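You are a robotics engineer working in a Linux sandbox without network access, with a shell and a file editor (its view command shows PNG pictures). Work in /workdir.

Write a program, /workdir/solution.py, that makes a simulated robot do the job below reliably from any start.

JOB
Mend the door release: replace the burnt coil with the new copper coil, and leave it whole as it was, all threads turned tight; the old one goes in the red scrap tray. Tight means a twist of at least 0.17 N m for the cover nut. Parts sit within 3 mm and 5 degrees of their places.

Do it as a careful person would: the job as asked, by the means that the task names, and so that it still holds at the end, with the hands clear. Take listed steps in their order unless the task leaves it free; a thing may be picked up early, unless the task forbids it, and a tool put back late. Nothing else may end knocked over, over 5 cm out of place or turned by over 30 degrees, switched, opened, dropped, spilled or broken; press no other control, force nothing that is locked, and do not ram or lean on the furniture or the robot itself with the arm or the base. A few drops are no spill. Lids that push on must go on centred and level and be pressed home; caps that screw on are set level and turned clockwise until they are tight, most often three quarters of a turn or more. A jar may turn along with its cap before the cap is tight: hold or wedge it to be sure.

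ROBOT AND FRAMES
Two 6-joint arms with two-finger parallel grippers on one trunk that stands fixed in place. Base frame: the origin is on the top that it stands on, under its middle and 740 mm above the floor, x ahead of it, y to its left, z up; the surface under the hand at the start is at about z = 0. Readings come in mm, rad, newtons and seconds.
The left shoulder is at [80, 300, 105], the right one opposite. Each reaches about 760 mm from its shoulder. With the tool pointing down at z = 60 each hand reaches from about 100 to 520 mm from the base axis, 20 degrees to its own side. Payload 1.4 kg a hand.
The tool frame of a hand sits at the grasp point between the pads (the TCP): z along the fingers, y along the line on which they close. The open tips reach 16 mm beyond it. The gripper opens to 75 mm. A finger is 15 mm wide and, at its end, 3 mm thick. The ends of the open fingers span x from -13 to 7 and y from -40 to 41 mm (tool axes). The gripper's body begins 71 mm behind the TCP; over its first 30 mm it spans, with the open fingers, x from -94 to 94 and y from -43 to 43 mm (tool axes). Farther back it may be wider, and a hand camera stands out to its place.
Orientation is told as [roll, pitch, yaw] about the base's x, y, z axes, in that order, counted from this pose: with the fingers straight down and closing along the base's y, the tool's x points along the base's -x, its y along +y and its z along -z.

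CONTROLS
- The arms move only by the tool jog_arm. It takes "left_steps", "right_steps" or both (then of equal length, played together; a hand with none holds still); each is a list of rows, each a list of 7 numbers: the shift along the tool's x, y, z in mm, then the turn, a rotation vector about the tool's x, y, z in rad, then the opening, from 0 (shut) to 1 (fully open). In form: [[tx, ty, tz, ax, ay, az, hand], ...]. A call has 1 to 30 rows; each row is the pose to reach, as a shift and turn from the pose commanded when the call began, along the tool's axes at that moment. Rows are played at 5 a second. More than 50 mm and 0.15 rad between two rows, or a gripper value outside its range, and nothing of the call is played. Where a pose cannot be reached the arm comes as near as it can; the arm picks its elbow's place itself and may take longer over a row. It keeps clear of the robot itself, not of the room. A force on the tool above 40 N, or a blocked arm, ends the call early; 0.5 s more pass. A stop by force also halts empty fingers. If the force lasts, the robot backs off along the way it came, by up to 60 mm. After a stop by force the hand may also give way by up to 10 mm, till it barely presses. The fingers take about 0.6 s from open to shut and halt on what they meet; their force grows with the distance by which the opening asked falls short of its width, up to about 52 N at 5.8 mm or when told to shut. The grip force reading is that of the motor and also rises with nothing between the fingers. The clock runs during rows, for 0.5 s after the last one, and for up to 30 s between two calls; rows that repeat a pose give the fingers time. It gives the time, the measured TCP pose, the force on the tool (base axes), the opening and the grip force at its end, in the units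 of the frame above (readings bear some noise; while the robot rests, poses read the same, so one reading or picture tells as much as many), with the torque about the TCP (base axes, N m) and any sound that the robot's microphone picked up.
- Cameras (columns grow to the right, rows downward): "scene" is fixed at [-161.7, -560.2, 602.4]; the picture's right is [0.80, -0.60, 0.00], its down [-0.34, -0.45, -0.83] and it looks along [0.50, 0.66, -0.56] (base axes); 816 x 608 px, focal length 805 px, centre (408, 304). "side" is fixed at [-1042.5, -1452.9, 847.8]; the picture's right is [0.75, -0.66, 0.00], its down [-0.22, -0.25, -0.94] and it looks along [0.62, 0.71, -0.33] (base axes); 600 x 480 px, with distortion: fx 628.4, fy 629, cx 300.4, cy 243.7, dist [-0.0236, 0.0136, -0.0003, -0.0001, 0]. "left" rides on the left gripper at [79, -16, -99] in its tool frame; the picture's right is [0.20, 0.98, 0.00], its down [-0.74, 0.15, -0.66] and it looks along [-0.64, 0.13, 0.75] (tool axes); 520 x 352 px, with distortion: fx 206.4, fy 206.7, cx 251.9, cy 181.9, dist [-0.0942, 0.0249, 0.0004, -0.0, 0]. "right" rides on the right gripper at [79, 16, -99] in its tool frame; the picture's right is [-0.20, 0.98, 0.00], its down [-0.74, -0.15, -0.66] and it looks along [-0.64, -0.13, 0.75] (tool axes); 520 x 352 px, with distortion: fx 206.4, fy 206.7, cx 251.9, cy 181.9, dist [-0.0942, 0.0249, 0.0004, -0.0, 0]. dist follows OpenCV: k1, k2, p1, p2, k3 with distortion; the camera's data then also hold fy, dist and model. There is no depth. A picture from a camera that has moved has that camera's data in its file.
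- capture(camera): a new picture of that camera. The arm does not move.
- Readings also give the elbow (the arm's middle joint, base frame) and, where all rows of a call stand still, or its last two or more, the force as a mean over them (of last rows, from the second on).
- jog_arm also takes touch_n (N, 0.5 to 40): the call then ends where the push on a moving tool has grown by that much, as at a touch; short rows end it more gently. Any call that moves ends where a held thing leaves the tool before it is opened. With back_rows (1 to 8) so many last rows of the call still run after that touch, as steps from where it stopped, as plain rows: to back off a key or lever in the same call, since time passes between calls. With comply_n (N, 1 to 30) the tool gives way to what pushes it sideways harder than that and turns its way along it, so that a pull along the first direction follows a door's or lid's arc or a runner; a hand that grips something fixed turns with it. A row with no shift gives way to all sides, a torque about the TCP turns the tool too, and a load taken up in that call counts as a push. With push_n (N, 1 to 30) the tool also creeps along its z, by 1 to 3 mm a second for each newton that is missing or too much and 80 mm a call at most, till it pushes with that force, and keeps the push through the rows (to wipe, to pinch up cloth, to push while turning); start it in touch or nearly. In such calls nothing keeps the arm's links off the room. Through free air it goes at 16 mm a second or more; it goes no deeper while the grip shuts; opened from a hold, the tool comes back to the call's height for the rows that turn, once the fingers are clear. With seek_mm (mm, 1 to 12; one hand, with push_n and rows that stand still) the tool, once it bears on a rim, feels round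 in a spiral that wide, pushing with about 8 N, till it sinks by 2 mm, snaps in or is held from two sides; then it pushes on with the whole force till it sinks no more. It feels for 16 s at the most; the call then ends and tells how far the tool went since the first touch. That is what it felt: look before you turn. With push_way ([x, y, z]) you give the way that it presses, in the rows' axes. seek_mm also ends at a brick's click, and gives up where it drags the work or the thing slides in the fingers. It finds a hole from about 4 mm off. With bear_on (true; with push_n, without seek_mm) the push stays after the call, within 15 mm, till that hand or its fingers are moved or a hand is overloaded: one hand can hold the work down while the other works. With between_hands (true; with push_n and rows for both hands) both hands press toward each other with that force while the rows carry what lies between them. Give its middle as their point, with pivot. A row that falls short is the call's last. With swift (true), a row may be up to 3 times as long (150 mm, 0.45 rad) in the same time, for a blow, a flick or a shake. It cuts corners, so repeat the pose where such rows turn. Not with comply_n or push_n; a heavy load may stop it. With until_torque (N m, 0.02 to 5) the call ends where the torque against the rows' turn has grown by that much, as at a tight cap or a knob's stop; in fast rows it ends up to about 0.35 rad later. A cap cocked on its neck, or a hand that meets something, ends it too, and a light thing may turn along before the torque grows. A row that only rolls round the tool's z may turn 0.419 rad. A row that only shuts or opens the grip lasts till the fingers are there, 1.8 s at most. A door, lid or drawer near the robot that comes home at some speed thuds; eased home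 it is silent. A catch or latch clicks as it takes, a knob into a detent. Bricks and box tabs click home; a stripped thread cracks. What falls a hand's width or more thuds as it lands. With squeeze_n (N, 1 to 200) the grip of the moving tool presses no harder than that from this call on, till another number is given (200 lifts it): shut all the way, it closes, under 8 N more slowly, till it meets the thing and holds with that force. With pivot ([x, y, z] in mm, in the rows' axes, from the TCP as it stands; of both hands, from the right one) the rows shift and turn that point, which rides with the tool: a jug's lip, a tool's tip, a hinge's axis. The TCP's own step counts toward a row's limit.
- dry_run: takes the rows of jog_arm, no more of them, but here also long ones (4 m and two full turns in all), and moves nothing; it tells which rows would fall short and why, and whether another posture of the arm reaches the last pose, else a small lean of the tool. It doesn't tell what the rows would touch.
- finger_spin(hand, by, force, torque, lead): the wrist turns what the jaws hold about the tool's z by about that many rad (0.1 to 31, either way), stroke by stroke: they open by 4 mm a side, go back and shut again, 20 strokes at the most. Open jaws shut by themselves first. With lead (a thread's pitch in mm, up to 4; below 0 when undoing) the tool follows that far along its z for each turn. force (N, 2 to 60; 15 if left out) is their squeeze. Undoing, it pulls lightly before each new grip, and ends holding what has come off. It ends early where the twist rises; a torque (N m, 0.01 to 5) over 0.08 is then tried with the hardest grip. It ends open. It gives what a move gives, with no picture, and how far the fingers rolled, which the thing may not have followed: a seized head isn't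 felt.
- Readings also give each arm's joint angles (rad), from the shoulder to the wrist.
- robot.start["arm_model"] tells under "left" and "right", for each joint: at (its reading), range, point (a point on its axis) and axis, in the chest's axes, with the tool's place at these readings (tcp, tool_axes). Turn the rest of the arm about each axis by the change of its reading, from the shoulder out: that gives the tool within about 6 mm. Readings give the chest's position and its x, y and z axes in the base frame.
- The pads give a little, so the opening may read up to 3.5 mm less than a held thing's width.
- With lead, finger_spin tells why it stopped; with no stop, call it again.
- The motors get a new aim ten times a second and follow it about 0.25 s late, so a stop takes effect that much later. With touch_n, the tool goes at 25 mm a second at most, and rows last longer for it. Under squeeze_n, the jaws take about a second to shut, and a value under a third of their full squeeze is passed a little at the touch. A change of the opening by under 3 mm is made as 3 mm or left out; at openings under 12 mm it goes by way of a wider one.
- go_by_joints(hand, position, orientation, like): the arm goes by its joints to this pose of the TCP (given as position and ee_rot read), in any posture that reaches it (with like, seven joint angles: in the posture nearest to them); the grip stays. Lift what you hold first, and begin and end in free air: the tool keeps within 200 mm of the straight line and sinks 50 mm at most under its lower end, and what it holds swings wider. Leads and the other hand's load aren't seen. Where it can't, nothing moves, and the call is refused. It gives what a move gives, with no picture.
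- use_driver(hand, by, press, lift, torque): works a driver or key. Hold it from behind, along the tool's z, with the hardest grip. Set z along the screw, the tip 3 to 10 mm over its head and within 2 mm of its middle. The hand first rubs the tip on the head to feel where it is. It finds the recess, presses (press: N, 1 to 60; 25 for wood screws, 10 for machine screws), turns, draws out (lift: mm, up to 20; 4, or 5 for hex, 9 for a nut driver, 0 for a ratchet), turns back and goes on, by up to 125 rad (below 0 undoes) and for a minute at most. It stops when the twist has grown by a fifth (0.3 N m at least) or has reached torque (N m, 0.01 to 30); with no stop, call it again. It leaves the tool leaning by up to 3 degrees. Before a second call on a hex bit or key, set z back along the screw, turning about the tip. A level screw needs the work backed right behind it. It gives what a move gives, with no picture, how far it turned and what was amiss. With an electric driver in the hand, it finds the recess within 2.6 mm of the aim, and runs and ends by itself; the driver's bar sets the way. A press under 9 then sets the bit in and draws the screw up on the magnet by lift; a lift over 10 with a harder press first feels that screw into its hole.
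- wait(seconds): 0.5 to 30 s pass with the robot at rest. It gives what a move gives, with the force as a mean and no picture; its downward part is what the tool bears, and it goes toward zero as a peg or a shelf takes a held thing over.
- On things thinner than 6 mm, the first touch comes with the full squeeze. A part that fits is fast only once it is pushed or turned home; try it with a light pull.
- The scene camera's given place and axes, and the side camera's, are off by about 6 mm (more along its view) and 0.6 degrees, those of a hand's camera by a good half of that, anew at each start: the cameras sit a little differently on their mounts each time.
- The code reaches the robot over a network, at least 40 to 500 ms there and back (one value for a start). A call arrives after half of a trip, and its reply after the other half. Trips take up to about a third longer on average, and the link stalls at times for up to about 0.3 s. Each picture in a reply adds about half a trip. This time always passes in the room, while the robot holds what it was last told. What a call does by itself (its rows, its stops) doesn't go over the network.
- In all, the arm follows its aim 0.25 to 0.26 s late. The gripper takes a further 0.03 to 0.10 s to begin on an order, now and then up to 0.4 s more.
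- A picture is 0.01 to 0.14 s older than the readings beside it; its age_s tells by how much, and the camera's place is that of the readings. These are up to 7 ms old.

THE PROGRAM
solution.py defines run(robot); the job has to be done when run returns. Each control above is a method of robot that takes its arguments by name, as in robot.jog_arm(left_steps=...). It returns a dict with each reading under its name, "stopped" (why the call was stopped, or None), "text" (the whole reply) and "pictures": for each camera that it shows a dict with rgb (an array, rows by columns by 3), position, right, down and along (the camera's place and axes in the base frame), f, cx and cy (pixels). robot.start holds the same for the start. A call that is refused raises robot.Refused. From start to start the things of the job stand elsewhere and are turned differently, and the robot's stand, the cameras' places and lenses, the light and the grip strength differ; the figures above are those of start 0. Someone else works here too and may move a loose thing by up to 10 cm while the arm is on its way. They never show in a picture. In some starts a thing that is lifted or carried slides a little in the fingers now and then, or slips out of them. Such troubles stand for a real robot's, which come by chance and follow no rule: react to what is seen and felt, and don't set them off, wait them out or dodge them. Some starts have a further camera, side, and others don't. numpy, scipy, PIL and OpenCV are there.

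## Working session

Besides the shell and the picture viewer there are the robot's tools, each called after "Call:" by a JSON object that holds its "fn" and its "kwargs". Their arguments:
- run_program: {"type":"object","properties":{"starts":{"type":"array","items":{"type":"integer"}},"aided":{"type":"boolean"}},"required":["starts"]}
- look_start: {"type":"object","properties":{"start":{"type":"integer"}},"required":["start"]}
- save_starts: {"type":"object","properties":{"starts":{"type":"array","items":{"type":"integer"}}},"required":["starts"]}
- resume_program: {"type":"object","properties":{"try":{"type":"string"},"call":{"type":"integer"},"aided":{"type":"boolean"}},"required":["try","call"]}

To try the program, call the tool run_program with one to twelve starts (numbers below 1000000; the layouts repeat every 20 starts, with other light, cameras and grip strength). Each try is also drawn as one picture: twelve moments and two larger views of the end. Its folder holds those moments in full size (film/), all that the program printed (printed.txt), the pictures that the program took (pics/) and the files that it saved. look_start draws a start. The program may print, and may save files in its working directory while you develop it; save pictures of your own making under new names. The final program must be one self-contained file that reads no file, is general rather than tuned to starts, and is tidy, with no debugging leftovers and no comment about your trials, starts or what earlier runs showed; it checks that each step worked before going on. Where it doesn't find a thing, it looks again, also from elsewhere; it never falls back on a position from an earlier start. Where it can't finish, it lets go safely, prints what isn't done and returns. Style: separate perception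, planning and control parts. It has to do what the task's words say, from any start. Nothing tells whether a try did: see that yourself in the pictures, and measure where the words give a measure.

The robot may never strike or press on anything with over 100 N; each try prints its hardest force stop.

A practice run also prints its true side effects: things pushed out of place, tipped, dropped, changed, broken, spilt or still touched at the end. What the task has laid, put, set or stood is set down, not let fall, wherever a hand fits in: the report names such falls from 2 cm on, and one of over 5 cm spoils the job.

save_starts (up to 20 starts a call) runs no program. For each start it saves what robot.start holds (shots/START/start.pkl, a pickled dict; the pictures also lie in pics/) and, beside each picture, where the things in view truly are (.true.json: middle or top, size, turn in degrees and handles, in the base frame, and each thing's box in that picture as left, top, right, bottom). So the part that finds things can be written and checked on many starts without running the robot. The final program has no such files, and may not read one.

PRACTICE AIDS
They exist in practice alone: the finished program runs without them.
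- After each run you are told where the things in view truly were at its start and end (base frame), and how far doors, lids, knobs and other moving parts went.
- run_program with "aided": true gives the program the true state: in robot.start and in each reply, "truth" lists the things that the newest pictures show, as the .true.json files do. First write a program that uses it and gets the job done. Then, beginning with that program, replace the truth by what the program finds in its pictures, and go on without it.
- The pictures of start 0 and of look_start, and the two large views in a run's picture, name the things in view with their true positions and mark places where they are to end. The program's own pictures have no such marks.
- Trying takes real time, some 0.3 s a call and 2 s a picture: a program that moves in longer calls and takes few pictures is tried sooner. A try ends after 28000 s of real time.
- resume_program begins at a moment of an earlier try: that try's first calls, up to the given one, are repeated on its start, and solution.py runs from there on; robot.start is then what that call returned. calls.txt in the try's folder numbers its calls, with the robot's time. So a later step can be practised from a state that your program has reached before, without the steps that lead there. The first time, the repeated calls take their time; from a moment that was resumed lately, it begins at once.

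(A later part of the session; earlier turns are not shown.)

```bash
cd /workdir; cat src/3_perception.py
```

```text
# ------------------------------------------------------------------------------------------------
# Perception
# ------------------------------------------------------------------------------------------------

GOOD_FIT = 0.45
SLIDE = variance(6, 0.3, 6, 0.01, 0.15, 0.01)
SAMPLES = np.random.default_rng(0).standard_normal((900, 6))


class Picture:
    """A hand camera's picture with its lens model."""

    def __init__(self, shot):
        self.rgb = np.asarray(shot['rgb'], np.float32)
        self.size = np.array(self.rgb.shape[1::-1])
        self.focal = np.array([shot['f'], shot.get('fy', shot['f'])])
        self.centre = np.array([shot['cx'], shot['cy']]) - 0.5
        self.distortion = np.array(shot.get('dist', np.zeros(5)), float)
        self._gradients = {}

    def pixels(self, points):
        flat = points[..., :2] / np.maximum(points[..., 2:], 1e-3)
        x, y = flat[..., :1], flat[..., 1:]
        r2 = np.minimum(x * x + y * y, 9)
        k1, k2, p1, p2, k3 = self.distortion
        skew = np.concatenate([2 * p1 * x * y + p2 * (r2 + 2 * x * x),
                               2 * p2 * x * y + p1 * (r2 + 2 * y * y)], -1)
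        return (flat * (1 + r2 * (k1 + r2 * (k2 + r2 * k3))) + skew) * self.focal + self.centre

    def shows(self, points):
        pixels = self.pixels(points)
        return (points[..., 2] > 15) & ((pixels > 3) & (pixels < self.size - 4)).all(-1)

    def flow(self, frame, points):
        """How the pixels of points move with a small twist of their frame (n x 2 x 6)."""
        seen = transform(frame, points)
        pixels = self.pixels(seen)
        shift = np.stack([self.pixels(seen + 0.05 * axis) - pixels for axis in frame[:3, :3].T], -1)
        return np.concatenate([shift, np.cross(points[:, None], shift)], -1) / 0.05

    def colours(self, pixels):
        pixels = pixels.astype(np.float32)
        return cv2.remap(self.rgb, pixels[..., 0], pixels[..., 1], cv2.INTER_LINEAR,
                         borderMode=cv2.BORDER_REPLICATE)

    def gradients(self, pixels, blur):
        """The relative gradients of the three colours along both picture axes."""
        if blur not in self._gradients:
            soft = cv2.GaussianBlur(self.rgb, (0, 0), blur)
            both = np.dstack([cv2.Sobel(soft, cv2.CV_32F, 1, 0), cv2.Sobel(soft, cv2.CV_32F, 0, 1)])
            both *= 2.5 * blur / 8 / (soft.mean(2, keepdims=True) + 10)
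            both[[0, -1]], both[:, [0, -1]] = 0, 0
            self._gradients[blur] = both
        index = np.clip(np.rint(pixels), 0, self.size - 1).astype(int)
        return self._gradients[blur][index[..., 1], index[..., 0]]


class Layer:
    """Solids as a picture should show them, at `pose` in the camera's frame.

    `cov` is how far they may be off by themselves; if they ride with the camera, its own error
    does not move them.
    """

    def __init__(self, solids, expected, cov=None, rides=False):
        self.solids, self.expected, self.pose, self.rides = solids, expected, expected, rides
        self.cov = np.zeros((6, 6)) if cov is None else cov
        self.offset, self.fitted_cov = np.zeros(6), self.cov
        self.edges, self.found, self.sought = None, 0.0, 0.0

    def shift(self, camera):
        base = self.expected if self.rides else twist(camera) @ self.expected
        self.pose = base @ twist(self.offset)

    @property
    def quality(self):
        """The share of its edges that were found in the picture."""
        return self.found / (self.sought + 3)


def cast(layers, rays, up):
    """Depth, shaded colour, trust and a label of the first face on each ray."""
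    count = len(rays)
    depth, colour = np.full(count, np.inf), np.zeros((count, 3))
    trust, label = np.full(count, -1.0), np.zeros((count, 3))
    for layer in layers:
        axes = layer.pose[:3, :3]
        eye, local = -axes.T @ layer.pose[:3, 3], rays @ axes
        for solid in layer.solids:
            toward = solid.middle - eye
            along = local @ toward
            near = np.flatnonzero((toward @ toward - along ** 2 < solid.radius ** 2)
                                  & (along > -solid.radius))
            if len(near):
                distance, face = solid.hit(eye, local[near])
                first = distance < depth[near]
                near, normals = near[first], solid.normals[face[first]] @ axes.T
                depth[near], trust[near], label[near] = distance[first], solid.trust, normals
                colour[near] = solid.colour * (0.68 + 0.32 * np.clip(normals @ up, -0.5, 1))[:, None]
    return depth, colour, trust, label


class Edges:
    """The points on a layer's edges that should be visible, and the contrast expected there.

    Between two pale faces, the light decides which is the brighter, so either way counts.
    """

    def __init__(self, picture, layer, layers, up):
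        frame = layer.pose
        eye = inverse(frame)[:3, 3]
        facing = [(solid, solid.edges_facing(eye)) for solid in layer.solids]
        points = np.vstack([solid.points[chosen] for solid, chosen in facing])
        strides = np.vstack([solid.strides[chosen] for solid, chosen in facing]) @ frame[:3, :3].T
        trust = np.concatenate([np.full(chosen.sum(), solid.trust) for solid, chosen in facing])
        inside = picture.shows(transform(frame, points))
        points, strides, trust = points[inside], strides[inside], trust[inside]

        seen = transform(frame, points)
        pixels, distance = picture.pixels(seen), np.linalg.norm(seen, axis=1)
        rays = seen / distance[:, None]
        aside = np.cross(rays, strides)
        aside /= np.linalg.norm(aside, axis=1)[:, None] + 1e-9
        along = (picture.pixels(seen + 0.1 * strides) - pixels) * 10
        length = np.linalg.norm(along, axis=1) + 1e-9
        along /= length[:, None]

        probe = aside * 1.3 / picture.focal[0]
        hits = cast(layers, np.vstack([rays, rays + probe, rays - probe]), up)
        depth, colour, borders, label = (np.split(values, 3) for values in hits)
        step = (colour[1] - colour[2]) / ((colour[1] + colour[2]).mean(1, keepdims=True) / 2 + 10)
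        contrast = np.linalg.norm(step, axis=1) / np.sqrt(3)
        parted = ((np.abs(label[1] - label[2]).sum(1) > 0.8)
                  | (np.abs(1 / depth[1] - 1 / depth[2]) * distance ** 2 > 6))
        pale = parted & (np.minimum(colour[1].min(1), colour[2].min(1)) > 105) & (trust == 1)
        step[pale], contrast[pale] = 1, 0.2
        keep = ((depth[0] > distance - 0.7) & (borders[1] >= 0) & (borders[2] >= 0)
                & (contrast > 0.18))

        self.points, self.pixels, self.along = points[keep], pixels[keep], along[keep]
        self.across = np.c_[-self.along[:, 1], self.along[:, 0]]
        self.mix = step[keep] / np.abs(step[keep]).sum(1, keepdims=True)
        self.contrast, self.pale = contrast[keep], pale[keep]
        self.weight = (np.minimum(1, length / 3) * trust * np.clip(contrast / 0.6, 0.4, 1))[keep]

    def __len__(self):
        return len(self.points)

    def score(self, picture, pixels, blur, chosen=slice(None)):
        """How much edge the picture holds at each of several placements of the points."""
        gradients = picture.gradients(pixels, blur)
        mix = self.mix[chosen, None]
        across, along = (np.einsum('hnk,nk->hn', gradients,
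                                   (way[chosen, :, None] * mix).reshape(-1, 6).astype(np.float32))
                         for way in (self.across, self.along))
        strength = np.where(self.pale[chosen], np.abs(across), across) - np.abs(along)
        return np.clip(strength / (0.6 * self.contrast[chosen]), 0, 1) @ self.weight[chosen]

    def match(self, picture, reach):
        """The three best edges in the picture across each point: their offsets and strengths."""
        steps = np.arange(-reach - 1.5, reach + 1.51, 0.5)
        line = self.pixels[:, None] + steps[:, None] * self.across[:, None]
        profile = sum(picture.colours(line + k * self.along[:, None]) for k in (-1, 0, 1)) / 3
        signal, light = (profile * self.mix[:, None]).sum(2), profile.mean(2)
        slope = signal[:, 3:] - signal[:, :-3]
        slope[self.pale] = np.abs(slope[self.pale])
        strength = slope / ((light[:, 3:] + light[:, :-3]) / 2 + 10) / self.contrast[:, None]
        is_peak = (slope[:, 1:-1] >= slope[:, :-2]) & (slope[:, 1:-1] > slope[:, 2:])
        peaks = np.where(is_peak, strength[:, 1:-1], 0)
        best, rows = np.argsort(-peaks, 1)[:, :3], np.arange(len(self))[:, None]
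        before, at, after = (slope[rows, best + k] for k in range(3))
        fine = np.clip(0.5 * (before - after) / np.minimum(before - 2 * at + after, -1e-6), -.5, .5)
        offsets = steps[best + 1] + 0.75 + 0.5 * fine
        return offsets, np.clip((peaks[rows, best] - 0.08) / 0.22, 0, 1)


def best_guess(picture, groups, cov):
    """Samples twists from `cov`, coarse to fine, for the one that lays edges best on the picture.

    Each group is a set of edges with the flow of their pixels under the twist.
    """
    root, total = matrix_root(cov), sum(len(edges) for edges, _ in groups)
    if not total:
        return np.zeros(6)
    thin = slice(None, None, 1 + total // 260)
    groups = [(edges, flow[thin] @ root) for edges, flow in groups if len(edges)]
    spread = np.sqrt(np.median(np.concatenate([(flow ** 2).sum((1, 2)) for _, flow in groups])))
    best, scatter = np.zeros(6), np.eye(6) * 1.2
    for blur in [blur for blur in (4.0, 2.5, 1.5) if blur < spread]:
        trials = np.vstack([best, best + SAMPLES @ scatter.T])
        score = sum(edges.score(picture, edges.pixels[thin] + np.einsum('nik,hk->hni', flow, trials),
                                blur, thin) for edges, flow in groups)
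        order = np.argsort(0.4 * (trials ** 2).sum(1) - score * thin.step)
        best = trials[order[0]]
        scatter = matrix_root(np.cov(trials[order[:25]].T) * 0.6)
    return root @ best


def align(picture, layers, up, camera_cov=None, screens=()):
    """Fits the camera's error and each layer's own to the picture's edges, all together.

    Returns the twist of the scene in the camera's frame and its covariance. `screens` are further
    layers that only hide things or stand behind them.
    """
    camera_cov = np.zeros((6, 6)) if camera_cov is None else camera_cov
    roots = [matrix_root(camera_cov)] + [matrix_root(layer.cov) for layer in layers]
    state = np.zeros((len(roots), 6))

    def place():
        for layer, root, own in zip(layers, roots[1:], state[1:]):
            layer.offset = root @ own
            layer.shift(roots[0] @ state[0])

    def trace():
        place()
        for layer in layers:
            layer.edges = Edges(picture, layer, layers + list(screens), up)

    def guess(index, groups):
        cov = roots[index] @ roots[index].T
        state[index] = np.linalg.lstsq(roots[index], best_guess(picture, groups, cov), 1e-7)[0]

    if camera_cov.any():
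        trace()
        guess(0, [(layer.edges, picture.flow(np.eye(4), transform(layer.pose, layer.edges.points)))
                  for layer in layers if not layer.rides])
    trace()
    for index, layer in enumerate(layers, 1):
        guess(index, [(layer.edges, picture.flow(layer.pose, layer.edges.points))])

    for reach in (4.0, 2.0):
        trace()
        matches = [layer.edges.match(picture, reach) if len(layer.edges) else None
                   for layer in layers]
        for scale in np.geomspace(0.7 * reach, 0.2 * reach + 0.3, 4):
            normal, pull = np.eye(state.size), -state.ravel()
            for index, (layer, match) in enumerate(zip(layers, matches), 1):
                layer.found = layer.sought = 0.0
                if match is None:
                    continue
                edges, (offsets, strengths) = layer.edges, match
                moved = picture.pixels(transform(layer.pose, edges.points)) - edges.pixels
                misses = offsets - (moved * edges.across).sum(1)[:, None]
                belief = strengths / (1 + (misses / scale) ** 2) ** 2
                pick = np.arange(len(edges)), belief.argmax(1)
                miss, weight = misses[pick], belief[pick] * edges.weight / max(scale, 0.8) ** 2
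                own = np.einsum('ni,nik->nk', edges.across, picture.flow(layer.pose, edges.points))
                shared = own @ adjoint(inverse(layer.pose)) * (not layer.rides)
                slopes = np.hstack([shared @ roots[0], own @ roots[index]])
                columns = np.r_[:6, 6 * index:6 * index + 6]
                normal[np.ix_(columns, columns)] += slopes.T @ (slopes * weight[:, None])
                pull[columns] += slopes.T @ (weight * miss)
                layer.found = (strengths[pick] * (np.abs(miss) < 1)) @ edges.weight
                layer.sought = edges.weight.sum()
            state += np.linalg.solve(normal, pull).reshape(-1, 6)
            place()

    fitted = np.linalg.inv(normal)
    covs = [root @ fitted[6 * i:6 * i + 6, 6 * i:6 * i + 6] @ root.T for i, root in enumerate(roots)]
    for layer, cov in zip(layers, covs[1:]):
        layer.fitted_cov = cov
    return roots[0] @ state[0], covs[0]


def colour_mask(picture, colour):
    """Where the picture has about this colour, judged against its pale surfaces."""
    soft = cv2.GaussianBlur(picture.rgb, (0, 0), 1.0) + 8
    light = soft.mean(2)
    pale = (soft.max(2) < 1.45 * soft.min(2)) & (light > np.percentile(light, 60))
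    white = np.median(soft[pale], 0) if pale.any() else np.array(BOARD, float)
    wanted = np.log((colour + 8) / np.add(BOARD, 8))
    error = np.log(soft / white) - wanted
    dimmer = error.mean(2)
    hue = np.linalg.norm(error - dimmer[..., None], axis=2)
    return (np.abs(dimmer + 0.2) < 0.7) & (hue < 0.22 + 0.35 * np.linalg.norm(wanted - wanted.mean()))


def sweep(picture, solids, colour, ground, places, yaws, screens, count=4):
    """The best poses, by their edges, for solids that stand near one of `places` (x, y, z).

    `ground` is the frame of the places in the camera's; only those near the colour are tried.
    """
    mask, up = colour_mask(picture, colour), ground[:3, 2]
    shifts = np.c_[grid(*[np.arange(-21, 22, 3.0)] * 2), np.zeros(225)]
    height = max(solid.corners[:, 2].max() for solid in solids)
    results = []
    for place in places:
        tops = transform(ground, place + shifts + [0, 0, 0.8 * height])
        pixels = np.rint(picture.pixels(tops[picture.shows(tops)])).astype(int)
        if mask[pixels[:, 1], pixels[:, 0]].sum() < 4:
            continue
        for yaw in yaws:
            layer = Layer(solids, ground @ level(*place, yaw))
            edges = Edges(picture, layer, [layer] + screens, up)
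            if edges.weight.sum() < 5:
                continue
            thin = slice(None, None, 1 + len(edges) // 120)
            points = transform(layer.pose, edges.points[thin]) + (shifts @ ground[:3, :3].T)[:, None]
            score = edges.score(picture, picture.pixels(points), 1.5, thin)
            score /= edges.weight[thin].sum() + 3
            results.append((score.max(), place + shifts[score.argmax()], yaw))
    results.sort(key=lambda result: -result[0])
    return [level(*position, yaw) for _, position, yaw in results[:count]]


class Eye:
    """A hand's camera, and a Kalman filter on where that hand truly is.

    Its state is the steady error of each joint's reading, the play that changes as the joints
    move, and the error of the bench's pose in the robot's frame.
    """

    OFFSET = variance(0.012, 0.015, 0.02, 0.04, 0.04, 0.04)
    PLAY = variance(0.004, 0.004, 0.004, 0.005, 0.005, 0.005)
    BENCH = variance(15, 15, 2, 0.002, 0.002, 0.06)
    FIT = variance(0.15, 0.15, 0.15, 0.001, 0.001, 0.001)

    def __init__(self, chain, mount, q):
        self.chain, self.mount, self.last_q = chain, mount, q
        self.forget_bench()

    def forget_bench(self):
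        self.bench, self.bench_found = np.eye(4), False
        self.offset, self.play = np.zeros(6), np.zeros(6)
        self.cov = np.kron(np.diag([1, 0, 0]), self.OFFSET) + np.kron(np.diag([0, 1, 0]), self.PLAY)
        self.cov[12:, 12:] = self.BENCH

    def hand(self, q):
        """The hand's true pose on the bench at these joint readings."""
        return inverse(self.bench) @ self.chain.forward(q + self.offset + self.play)[0]

    def calibrate(self, picture, opening):
        """Finds the camera's place on the hand from the outline of the open fingers."""
        hand = inverse(self.mount)
        fingers = Layer(gripper_solids(opening), hand, rides=False)
        backdrop = [box((-900, 900), (-900, 900), (-61, -60), (255, 255, 255), trust=0),
                    box((199, 200), (-900, 900), (-900, 900), (255, 255, 255), trust=0)]
        align(picture, [fingers], hand[:3, 2], variance(3, 3, 3, 0.003, 0.003, 0.003),
              [Layer(backdrop, hand)])
        if fingers.quality > GOOD_FIT:
            self.mount = inverse(fingers.pose)
        return fingers.quality > GOOD_FIT

    def find_bench(self, picture, q, opening, world):
        """Finds the release with no earlier knowledge of where it stands."""
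        ground = inverse(self.hand(q) @ self.mount)
        table = Layer([box((-900, 900), (-900, 900), (0, BOARD_TOP), BOARD, trust=0)], ground)
        release = world.bench[2:] + [solid.moved(part.pose) for part in world.standing()
                                     if part.place == 'mounted' for solid in part.solids]
        places = np.c_[grid(np.arange(160, 470, 42), np.arange(-252, 260, 42)), np.zeros(104)]
        trials = []
        for bench in sweep(picture, release, np.array(BLACK), ground, places,
                           np.radians(np.arange(-16, 17, 4)), [table, self._gripper(opening)], 5):
            self.bench = bench
            layers = self._fit(picture, q, opening, world, 1.0)[0]
            trials.append((self._support(layers), bench))
        support, self.bench = max(trials, key=lambda trial: trial[0], default=(0.0, self.bench))
        self.bench_found = support > GOOD_FIT and self.observe(picture, q, opening, world) is not None
        if not self.bench_found:
            self.forget_bench()
        return self.bench_found

    def observe(self, picture, q, opening, world):
        """Updates the hand and the parts in view. Returns the layer of each part, or None."""
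        kept = 0.8 * np.exp(-np.abs(q - self.last_q) / 0.3)
        decay = np.r_[np.ones(6), kept, np.ones(6)]
        self.play, self.cov = self.play * kept, self.cov * np.outer(decay, decay)
        self.cov[6:12, 6:12] += self.PLAY * (1 - kept ** 2)
        self.cov[:6, :6] += np.diag(4e-6 * np.abs(q - self.last_q) + 1e-8)
        self.last_q = q
        for doubt in (1.0, 3.0):
            layers, camera, cov = self._fit(picture, q, opening, world, doubt)
            if self._support(layers) > GOOD_FIT:
                break
        else:
            return None
        self.cov[6:12, 6:12] += self.PLAY * (doubt ** 2 - 1)
        self._absorb(q, layers['bench'].pose, cov + self.FIT)
        for part in world.parts:
            if part in layers and part.place == 'held':
                layers[part] = self._recheck_held(picture, part, layers, opening)
            if part in layers and layers[part].quality > GOOD_FIT:
                part.pose = part.pose @ twist(layers[part].offset)
                part.cov = layers[part].fitted_cov
        return layers

    def measure(self, picture, q, opening, world, part, frame, cov):
        """Fits one standing part near `frame`. Returns its pose and the fit's quality."""
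        ground = inverse(self.hand(q) @ self.mount)
        layer = Layer(part.solids, ground @ frame, cov)
        align(picture, [layer], ground[:3, 2], screens=self._screens(ground, opening, world, part))
        return frame @ twist(layer.offset), layer.quality

    def search(self, picture, q, opening, world, part, places):
        """Looks for a loose part near the given places (x, y, z). Returns its pose, or None."""
        ground = inverse(self.hand(q) @ self.mount)
        yaws = [0.0] if part.is_round else spaced(0, np.pi, 6 / part.radius)[1:]
        loose = variance(2, 2, 0, 0, 0, 0 if part.is_round else 3 / part.radius)
        fits = [self.measure(picture, q, opening, world, part, frame, loose)
                for frame in sweep(picture, part.solids, part.colour, ground, places, yaws,
                                   self._screens(ground, opening, world, part))]
        frame, quality = max(fits, key=lambda fit: fit[1], default=(None, 0.0))
        return frame if quality > GOOD_FIT + 0.1 else None

    def _gripper(self, opening):
        return Layer(gripper_solids(opening, swell=1.2, trust=-1), inverse(self.mount), rides=True)

    def _screens(self, ground, opening, world, part):
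        return ([Layer(world.bench, ground), self._gripper(opening)]
                + [Layer(other.solids, ground @ other.pose) for other in world.standing(part)])

    def _fit(self, picture, q, opening, world, doubt):
        ground = inverse(self.hand(q) @ self.mount)
        layers = {'bench': Layer(world.bench, ground)}
        for part in world.standing():
            layers[part] = Layer(part.solids, ground @ part.pose, part.cov + part.drift)
        for part in world.parts:
            if part.place == 'held':
                layers[part] = Layer(part.solids, inverse(self.mount) @ part.pose,
                                     part.cov + part.drift, rides=True)
        cov = self.cov.copy()
        cov[6:12, 6:12] += self.PLAY * (doubt ** 2 - 1)
        effect = self._effect(q)
        return (layers, *align(picture, list(layers.values()), ground[:3, 2],
                               effect @ cov @ effect.T, [self._gripper(opening)]))

    @staticmethod
    def _support(layers):
        """The share of edges found on the standing things, but for loose ones that have gone."""
        fixed = [layer for part, layer in layers.items() if part == 'bench'
                 or part.place == 'mounted' or (not layer.rides and layer.quality > GOOD_FIT)]
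        return sum(layer.found for layer in fixed) / (sum(layer.sought for layer in fixed) + 10)

    def _recheck_held(self, picture, part, layers, opening):
        """Fits a held part again as if it had slid, and keeps that fit if it is clearly better."""
        steady = layers[part]
        slid = Layer(part.solids, steady.expected, SLIDE, rides=True)
        screens = [layer for layer in layers.values() if layer is not steady]
        align(picture, [slid], layers['bench'].pose[:3, 2],
              screens=screens + [self._gripper(opening)])
        return slid if slid.quality > steady.quality + 0.12 else steady

    def _effect(self, q):
        """How the state's errors twist the scene in the camera's frame."""
        hand, jacobian = self.chain.forward(q + self.offset + self.play)
        local = np.kron(np.eye(2), hand[:3, :3].T) @ jacobian
        joints = -adjoint(inverse(self.mount)) @ local
        return np.hstack([joints, joints, adjoint(inverse(hand @ self.mount) @ self.bench)])

    def _absorb(self, q, ground, cov):
        """Moves the state so that the bench lies at `ground` in the camera's frame."""
        effect = self._effect(q)
        expected = effect @ self.cov @ effect.T
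        gain = self.cov @ effect.T @ np.linalg.inv(expected)
        for _ in range(3):
            change = gain @ untwist(ground @ self.hand(q) @ self.mount)
            self.offset, self.play = self.offset + change[:6], self.play + change[6:12]
            self.bench = self.bench @ twist(change[12:])
        self.cov = self.cov - gain @ (expected - cov) @ gain.T
```

```bash
cd /workdir; cat src/4_planning.py src/5_control.py
```

```text
# ------------------------------------------------------------------------------------------------
# Planning
# ------------------------------------------------------------------------------------------------

JAW_ROOM = 21.0
MOST_STRAIN = 5.0
LEAFLET_FOOT, LEAFLET_SLOPE = BOARD_X[1] + 10, 2.0
ROBOT_FEET = ((0, 0, 50), (60, 300, 45), (60, -300, 45))


class Chain:
    """The kinematics of one arm, from the robot's frame to the hand frame."""

    MARGIN = 0.03

    def __init__(self, model, chest):
        self.joints = [i for i, (low, high) in enumerate(model['range']) if high > low]
        self.home, limits, points, axes = (np.array(model[key], float)[self.joints]
                                           for key in ('at', 'range', 'point', 'axis'))
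        self.low, self.high = limits[:, 0] + self.MARGIN, limits[:, 1] - self.MARGIN
        self.points, self.axes = points + chest, axes / np.linalg.norm(axes, axis=1)[:, None]
        self.end = pose(np.add(model['tcp'], chest),
                        nearest_rotation(np.transpose(model['tool_axes']) * TOOL_SIGNS))

    def forward(self, q):
        """The hand's pose and its Jacobian."""
        turned, shifted, axes, points = np.eye(3), np.zeros(3), [], []
        for axis, point, angle in zip(self.axes, self.points, q - self.home):
            axes.append(turned @ axis)
            points.append(turned @ point + shifted)
            turned = turned @ rotation(axis * angle)
            shifted = points[-1] - turned @ point
        hand = pose(shifted, turned) @ self.end
        return hand, np.vstack([np.cross(axes, hand[:3, 3] - points).T, np.transpose(axes)])

    def azimuth(self, position):
        return np.arctan2(position[1] - self.points[0, 1], position[0] - self.points[0, 0])

    def solve(self, goal, q=None, offset=0.0, slack=0.0):
        """Joint readings for a pose. At a joint's end the hand keeps its position and leans."""
        if q is None:
            q, azimuth = self.home.copy(), self.azimuth(goal[:3, 3])
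            q[0], q[5] = self.axes[0, 2] * azimuth, self.axes[5, 2] * wrap(heading(goal) - azimuth)
        low, high, scale = self.low - slack, self.high + slack, np.repeat([1.0, 10.0], 3)
        q = np.clip(q, low, high)
        for _ in range(30):
            hand, jacobian = self.forward(q + offset)
            error = scale * np.r_[goal[:3, 3] - hand[:3, 3],
                                  rotation_vector(goal[:3, :3] @ hand[:3, :3].T)]
            free = np.ones(6, bool)
            while True:
                step = np.linalg.lstsq(jacobian * scale[:, None] * free, error, 1e-9)[0]
                blocked = free & (((q >= high) & (step > 0)) | ((q <= low) & (step < 0)))
                if not blocked.any():
                    break
                free &= ~blocked
            size = np.abs(step).max()
            q = np.clip(q + step * min(1, 0.3 / (size + 1e-12)), low, high)
            if size < 1e-4:
                break
        return q


def envelope(opening, held=None):
    """Points on the underside of a hand and of the part that it holds, in the hand frame."""
    points = [np.c_[grid(spaced(-110, 94, 25), spaced(-50, 50, 25)), np.full(50, 71.0)]]
    for height in spaced(0, 80, 8):
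        xs, outer = spaced(-7, 6 + height, 9), opening / 2 + 3 + 0.3 * height
        section = grid(xs, (-outer, -opening / 2, opening / 2, outer))
        points.append(np.c_[section, np.full(len(section), height - 16)])
    if held is not None:
        points.append(transform(held.pose, underside(held)))
    return np.vstack(points)


def underside(part):
    points = grid(*(spaced(-half, half, 9) for half in part.size[:2]))
    return np.c_[points, np.zeros(len(points))]


class Terrain:
    """The heights of all that a hand has to keep above."""

    def __init__(self, world, arm, *besides):
        shapes = [(np.eye(4), world.bench)] + [(part.pose, part.solids)
                                               for part in world.standing(*besides)]
        self.blocks = [(inverse(frame), np.array([solid.corners.min(0) for solid in solids]),
                        np.array([solid.corners.max(0) for solid in solids]))
                       for frame, solids in shapes]
        feet = np.array(ROBOT_FEET, float)
        self.blocks.append((arm.eye.bench, feet - feet[:, 2:], np.c_[feet[:, :2] + feet[:, 2:],
                                                                     np.full(len(feet), 130)]))

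    def intrusion(self, points, aside, above):
        """How far the points have to rise to keep these gaps to everything."""
        worst = ((points[:, 0] + aside - LEAFLET_FOOT) * LEAFLET_SLOPE - points[:, 2]).max()
        for frame, low, high in self.blocks:
            local = transform(frame, points)[:, None]
            over = ((local[..., :2] > low[:, :2] - aside) & (local[..., :2] < high[:, :2] + aside))
            depth = np.where(over.all(2), high[:, 2] + above - local[..., 2], -np.inf)
            worst = max(worst, depth.max())
        return worst


def between(arm, start, goal, step):
    """Hand poses on a straight line, turning the way round that the wrist can."""
    ends = []
    for frame in (start, goal):
        yaw = heading(frame)
        lean = rotation_vector(rotation([0, 0, -yaw]) @ frame[:3, :3])
        ends.append(np.r_[frame[:3, 3], lean, wrap(yaw - arm.azimuth(frame))])
    change = ends[1] - ends[0]
    count = int(max(np.linalg.norm(change[:3]) / step, np.linalg.norm(change[3:]) / 0.1,
                    abs(wrap(heading(goal) - heading(start))) / 0.1)) + 1
    frames = []
    for values in np.linspace(*ends, count + 1):
        yaw = arm.azimuth(level(*values[:3])) + values[6]
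        frames.append(pose(values[:3], rotation([0, 0, yaw]) @ rotation(values[3:6])))
    return frames


def plan_route(world, arm, goal, opening):
    """Poses that lift the hand clear and take it, no higher than needed, to above `goal`."""
    terrain, points = Terrain(world, arm), envelope(opening, arm.held)
    frames = between(arm, arm.pose, goal, 22)
    heights = np.array([frame[2, 3] for frame in frames])
    needed = heights + [max(0, terrain.intrusion(transform(frame, points), 13, 14)) for frame in frames]
    apart = np.abs(np.subtract.outer(*[np.arange(len(frames))] * 2))
    floor = (needed - 12 * np.maximum(apart - 1, 0)).max(1)
    floor[[0, -1]] = np.maximum(needed[[0, -1]], floor[[0, -1]] - 12)
    frames = [raised(frame, height) for frame, height in zip(frames, floor - heights)]
    return between(arm, arm.pose, frames[0], 10)[1:] + [frames[0]] + frames[1:]


def strain(arm, frame):
    """How awkward a pose is for an arm: about the degrees and mm by which it falls short."""
    q = arm.solve(frame)
    error = untwist(inverse(frame) @ arm.eye.hand(q))
    room = np.minimum(q - arm.chain.low, arm.chain.high - q)
    return (np.linalg.norm(error[:3]) + np.degrees(np.linalg.norm(error[3:]))
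            + 0.5 * max(0, 1 - room[3] / 0.15) + 4 * max(0, 1 - room[5] / 0.1) + 0.1 * abs(q[5]))


def grips(part):
    """The hand poses in which a part can be taken, in its own frame."""
    return [level(z=part.grip, yaw=yaw)
            for yaw in np.arange(0, 2 * np.pi - 0.01, np.pi / (6 if part.is_round else 1))]


def jaw_opening(part):
    return min(part.width + JAW_ROOM, 75.0)


def grip_strain(world, arm, part, frame, grip):
    """The strain of holding a part that stands at `frame`, more if the fingers lack room."""
    hand = frame @ grip
    cost = strain(arm, hand)
    if part.seat is not None and np.linalg.norm(frame[:3, 3] - part.seat[:3, 3]) < 8:
        return cost + 0.3 * strain(arm, raised(hand, part.hover + 10))
    terrain, points = Terrain(world, arm, part), transform(hand, envelope(jaw_opening(part)))
    return cost + sum(penalty for aside, penalty in ((10, 1), (5, 2), (0, 10))
                      if terrain.intrusion(points, aside, 1.5) > 0)


def plan_pick(world, arms, part, targets=()):
    """The best (strain, arm, grip) for taking a part on to one of `targets`, if any are given."""
    options = []
    for arm in arms:
        for grip in grips(part):
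            cost = grip_strain(world, arm, part, part.pose, grip) + 0.4 * arm.resting
            kept = level(z=part.grip) if part.is_round else grip
            cost += min((grip_strain(world, arm, part, target, kept) for target in targets), default=0)
            options.append((cost, arm, grip))
    return min(options, key=lambda option: option[0])


def plan_parking(world, arm, part, takers=()):
    """A free place on the board near the hand for the held part, which `takers` can reach too."""
    here, grip = arm.pose @ part.pose, inverse(part.pose)
    keep_out = [(np.eye(4), (0, -30), (36, 94), 22)]
    keep_out += [(other.pose, (0, 0), other.size[:2], 48 if other is world.coil else 22)
                 for other in world.standing(part) if other.place != 'mounted']
    spots = grid(spaced(*BOARD_X, 12), spaced(*BOARD_Y, 12))
    options = []
    for spot in spots[np.argsort(np.linalg.norm(spots - here[:2, 3], axis=1))]:
        detour = np.linalg.norm(spot - here[:2, 3]) / 120
        if options and detour > min(option[0] for option in options):
            break
        for turn in (0, -0.8, 0.8):
            frame = level(*spot, BOARD_TOP, heading(here) + turn)
            points = transform(frame, underside(part))
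            on_board = (points[:, :2] > np.add((BOARD_X[0], BOARD_Y[0]), 8)) \
                & (points[:, :2] < np.add((BOARD_X[1], BOARD_Y[1]), -8))
            if not on_board.all() or any(
                    (np.abs(transform(inverse(at), points)[:, :2] - middle) < np.add(half, gap))
                    .all(1).any() for at, middle, half, gap in keep_out):
                continue
            cost = detour + abs(turn) + grip_strain(world, arm, part, frame, grip)
            if takers:
                cost += min(grip_strain(world, taker, part, frame, other)
                            for taker in takers for other in grips(part))
            options.append((cost, frame))
    if not options:
        raise Unfinished(f'there is no room to put the {part.name} down')
    return min(options, key=lambda option: option[0])[1]


def plan_turning(arms, nut):
    """The arm that can turn a nut farthest in one stroke, with the stroke's lowest and highest yaw."""
    options = []
    for arm in arms:
        position = nut.seat[:3, 3] + [0, 0, nut.grip + 6]
        yaws = arm.azimuth(level(*position)) + np.arange(-2.1, 2.11, 0.05)
        costs = np.array([strain(arm, level(*position, yaw)) for yaw in yaws])
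        low = high = costs.argmin()
        limit = costs.min() + 1.5
        while low > 0 and costs[low - 1] < limit:
            low -= 1
        while high < len(yaws) - 1 and costs[high + 1] < limit:
            high += 1
        cost = costs[low:high + 1].mean() - (yaws[high] - yaws[low]) + 0.2 * arm.resting
        options.append((cost, arm, yaws[low], yaws[high]))
    return min(options, key=lambda option: option[0])[1:]


def plan_view(arms, spot):
    """An arm and a hand pose from which its camera looks down on a spot of the bench."""
    options = [(arm, level(*spot, 135, yaw)) for arm in arms for yaw in (0, -0.8, 0.8, -1.6, 1.6)]
    return min(options, key=lambda option: strain(*option) + 3 * abs(heading(option[1]))
               + 0.03 * np.linalg.norm(option[0].shoulder[:2] - spot))


def search_places(around=None, reach=np.inf):
    """Where a loose thing may stand, on the board or on the mat beside it."""
    spots = grid(np.arange(BOARD_X[0] - 20, BOARD_X[1] + 30, 42),
                 np.arange(BOARD_Y[0] - 20, BOARD_Y[1] + 60, 42))
    if around is not None:
        spots = spots[np.linalg.norm(spots - around, axis=1) < reach]
    on_board = ((spots > (BOARD_X[0], BOARD_Y[0])) & (spots < (BOARD_X[1], BOARD_Y[1]))).all(1)
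    return np.c_[spots, np.where(on_board, BOARD_TOP, 0.0)]


# ------------------------------------------------------------------------------------------------
# Control
# ------------------------------------------------------------------------------------------------

class Arm:
    """One arm: it follows poses on the bench, leading each joint by what its friction holds back."""

    FRICTION = np.array([0.005, 0.023, 0.021, 0.022, 0.02, 0.019])
    LEAST_TRAVEL = np.array([0.012, 0.02, 0.02, 0.02, 0.02, 0.02])

    def __init__(self, robot, side):
        start = robot.start
        self.robot, self.side = robot, side
        self.chain = Chain(start['arm_model'][side], np.array(start['chest position']))
        self._read(start)
        self.command, self.jaws = self.reading, self.opening
        self.lead = np.array([self.FRICTION, -self.FRICTION])
        shot = start['pictures'][side]
        camera = pose(shot['position'],
                      nearest_rotation(np.transpose([shot['right'], shot['down'], shot['along']])))
        self.eye = Eye(self.chain, inverse(self.reading) @ camera, self.q)
        self.held, self.resting = None, False

    @property
    def pose(self):
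        return self.eye.hand(self.q)

    @property
    def shoulder(self):
        return transform(inverse(self.eye.bench), self.chain.points[0])

    def azimuth(self, frame):
        offset = frame[:3, 3] - self.shoulder
        return np.arctan2(offset[1], offset[0])

    def solve(self, frame, q=None):
        return self.chain.solve(self.eye.bench @ frame, q, self.eye.offset + self.eye.play)

    def capture(self):
        return Picture(self.robot.capture(camera=self.side)['pictures'][self.side])

    def follow(self, frames, jaws=None, **options):
        """Moves through hand poses and rests at the last. Returns whether a torque stopped it."""
        return self._track(self._joint_path(frames), jaws, **options)

    def line(self, goal, step=10, **options):
        return self.follow(between(self, self.pose, goal, step)[1:], **options)

    def approach(self, goal, point):
        """Comes down to `goal` with every joint moving, and learns how far each fell behind.

        `point` is the point of the hand frame that is to be exact if the hand has to lean.
        """
        end = self.solve(goal, self.q)
        miss = transform(goal, point) - transform(self.eye.hand(end), point)
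        goal = level(*miss) @ goal
        end = self.solve(goal, end)
        back = self.solve(raised(goal, 15), end) - end
        jacobian = self.chain.forward(end)[1]
        back[[0, 4, 5]] = 1e-6, -1e-6 * np.sign(jacobian[:3, 0] @ jacobian[:3, 4]), 1e-6
        back = np.where(back < 0, -1, 1) * np.maximum(np.abs(back), self.LEAST_TRAVEL)
        back = np.clip(end + back, self.chain.low, self.chain.high) - end
        path = self._joint_path(between(self, self.pose, raised(goal, 15), 10)[1:-1])
        self._track(path + [end + back * share for share in (1, 1, 0.7, 0.4, 0.15, 0)])
        side, joints = (back > 0).astype(int), np.arange(6)
        lead = self.lead[side, joints] + 0.5 * (end - self.q) * (np.abs(back) > 0.01)
        sign = np.where(side, -1, 1)
        self.lead[side, joints] = sign * np.clip(sign * lead, self.FRICTION * 0.3 - 0.004,
                                                 self.FRICTION * 1.6 + 0.006)

    def press(self, depth):
        """Goes on straight down from an approach, with the joints' lead as it stands."""
        lead = self.chain.solve(self.command, self.q, slack=0.1) - self.q
        lead = np.clip(lead, self.lead[1], self.lead[0])
        path = self._joint_path(between(self, self.pose, raised(self.pose, -depth), 3)[1:])
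        self._play([q + lead for q in path + [path[-1]] * 2], self.jaws)

    def set_jaws(self, opening, squeeze=None):
        """Lets the arm stop pressing, then moves the fingers."""
        options = {} if squeeze is None else {'squeeze_n': squeeze}
        self._play([self.q] * 4, [self.jaws] + [opening] * 3, **options)

    def _joint_path(self, frames):
        path = [self.q]
        for frame in frames:
            path.append(self.solve(frame, path[-1]))
        return path[1:]

    def _track(self, path, jaws=None, **options):
        last, lead, commands = self.q.copy(), np.zeros(6), []
        for q in path:
            moved = np.abs(q - last) > 0.002
            lead[moved] = np.where(q > last, *self.lead)[moved]
            last[moved] = q[moved]
            commands.append(q + lead)
        return self._play(commands + [commands[-1]] * 2, self.jaws if jaws is None else jaws, **options)

    def _play(self, commands, jaws, **options):
        """Sends joint aims as rows. Returns whether a torque stopped them."""
        steps, last = [], self.command
        for q, opening in zip(commands, np.broadcast_to(jaws, len(commands))):
            frame = self.chain.forward(q)[0]
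            motion = untwist(inverse(last) @ frame)
            count = int(max(np.linalg.norm(motion[:3]) / 45, np.linalg.norm(motion[3:]) / 0.14)) + 1
            steps += [(last @ twist(motion * (k + 1) / count), opening) for k in range(count)]
            last = frame
        while steps:
            rows = []
            for frame, opening in steps[:30]:
                motion = untwist(inverse(self.command) @ frame)
                if np.linalg.norm(motion[3:]) > 2.6:
                    break
                rows.append([*(motion * np.tile(TOOL_SIGNS, 2)).tolist(), float(opening) / 75])
            reply = self.robot.jog_arm(**{self.side + '_steps': rows}, **options)
            (self.command, self.jaws), steps = steps[len(rows) - 1], steps[len(rows):]
            self._read(reply)
            if self._interrupted(reply):
                return True
        return False

    def _interrupted(self, reply):
        stopped, fell_short = reply['stopped'] or '', 'out of reach' in reply['text']
        if 'commanded pose is now the measured' in stopped:
            self.command = self.reading
        elif stopped or fell_short:
            self._read(self.robot.go_by_joints(
                hand=self.side, position=reply[self.side + '_position'],
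                orientation=reply[self.side + '_ee_rot'], like=reply[self.side + '_joint angles']))
            self.command = self._frame(reply)
        if 'torque grew' in stopped:
            return True
        if self.held and self.jaws == 0 and self.opening < self.held.width - 4:
            raise Setback(f'the {self.held.name} slipped out of the {self.side} hand')
        if stopped or fell_short:
            raise Setback(stopped or f'the {self.side} arm fell short of a pose')
        return False

    def _frame(self, reply):
        roll, pitch, yaw = reply[self.side + '_ee_rot']
        return pose(reply[self.side + '_position'],
                    rotation([0, 0, yaw]) @ rotation([0, pitch, 0]) @ rotation([roll, 0, 0]))

    def _read(self, reply):
        self.reading, self.opening = self._frame(reply), reply[self.side + '_grip_width']
        angles = np.array(reply[self.side + '_joint angles'])[self.chain.joints]
        self.q = self.chain.solve(self.reading, angles, slack=0.1)
```

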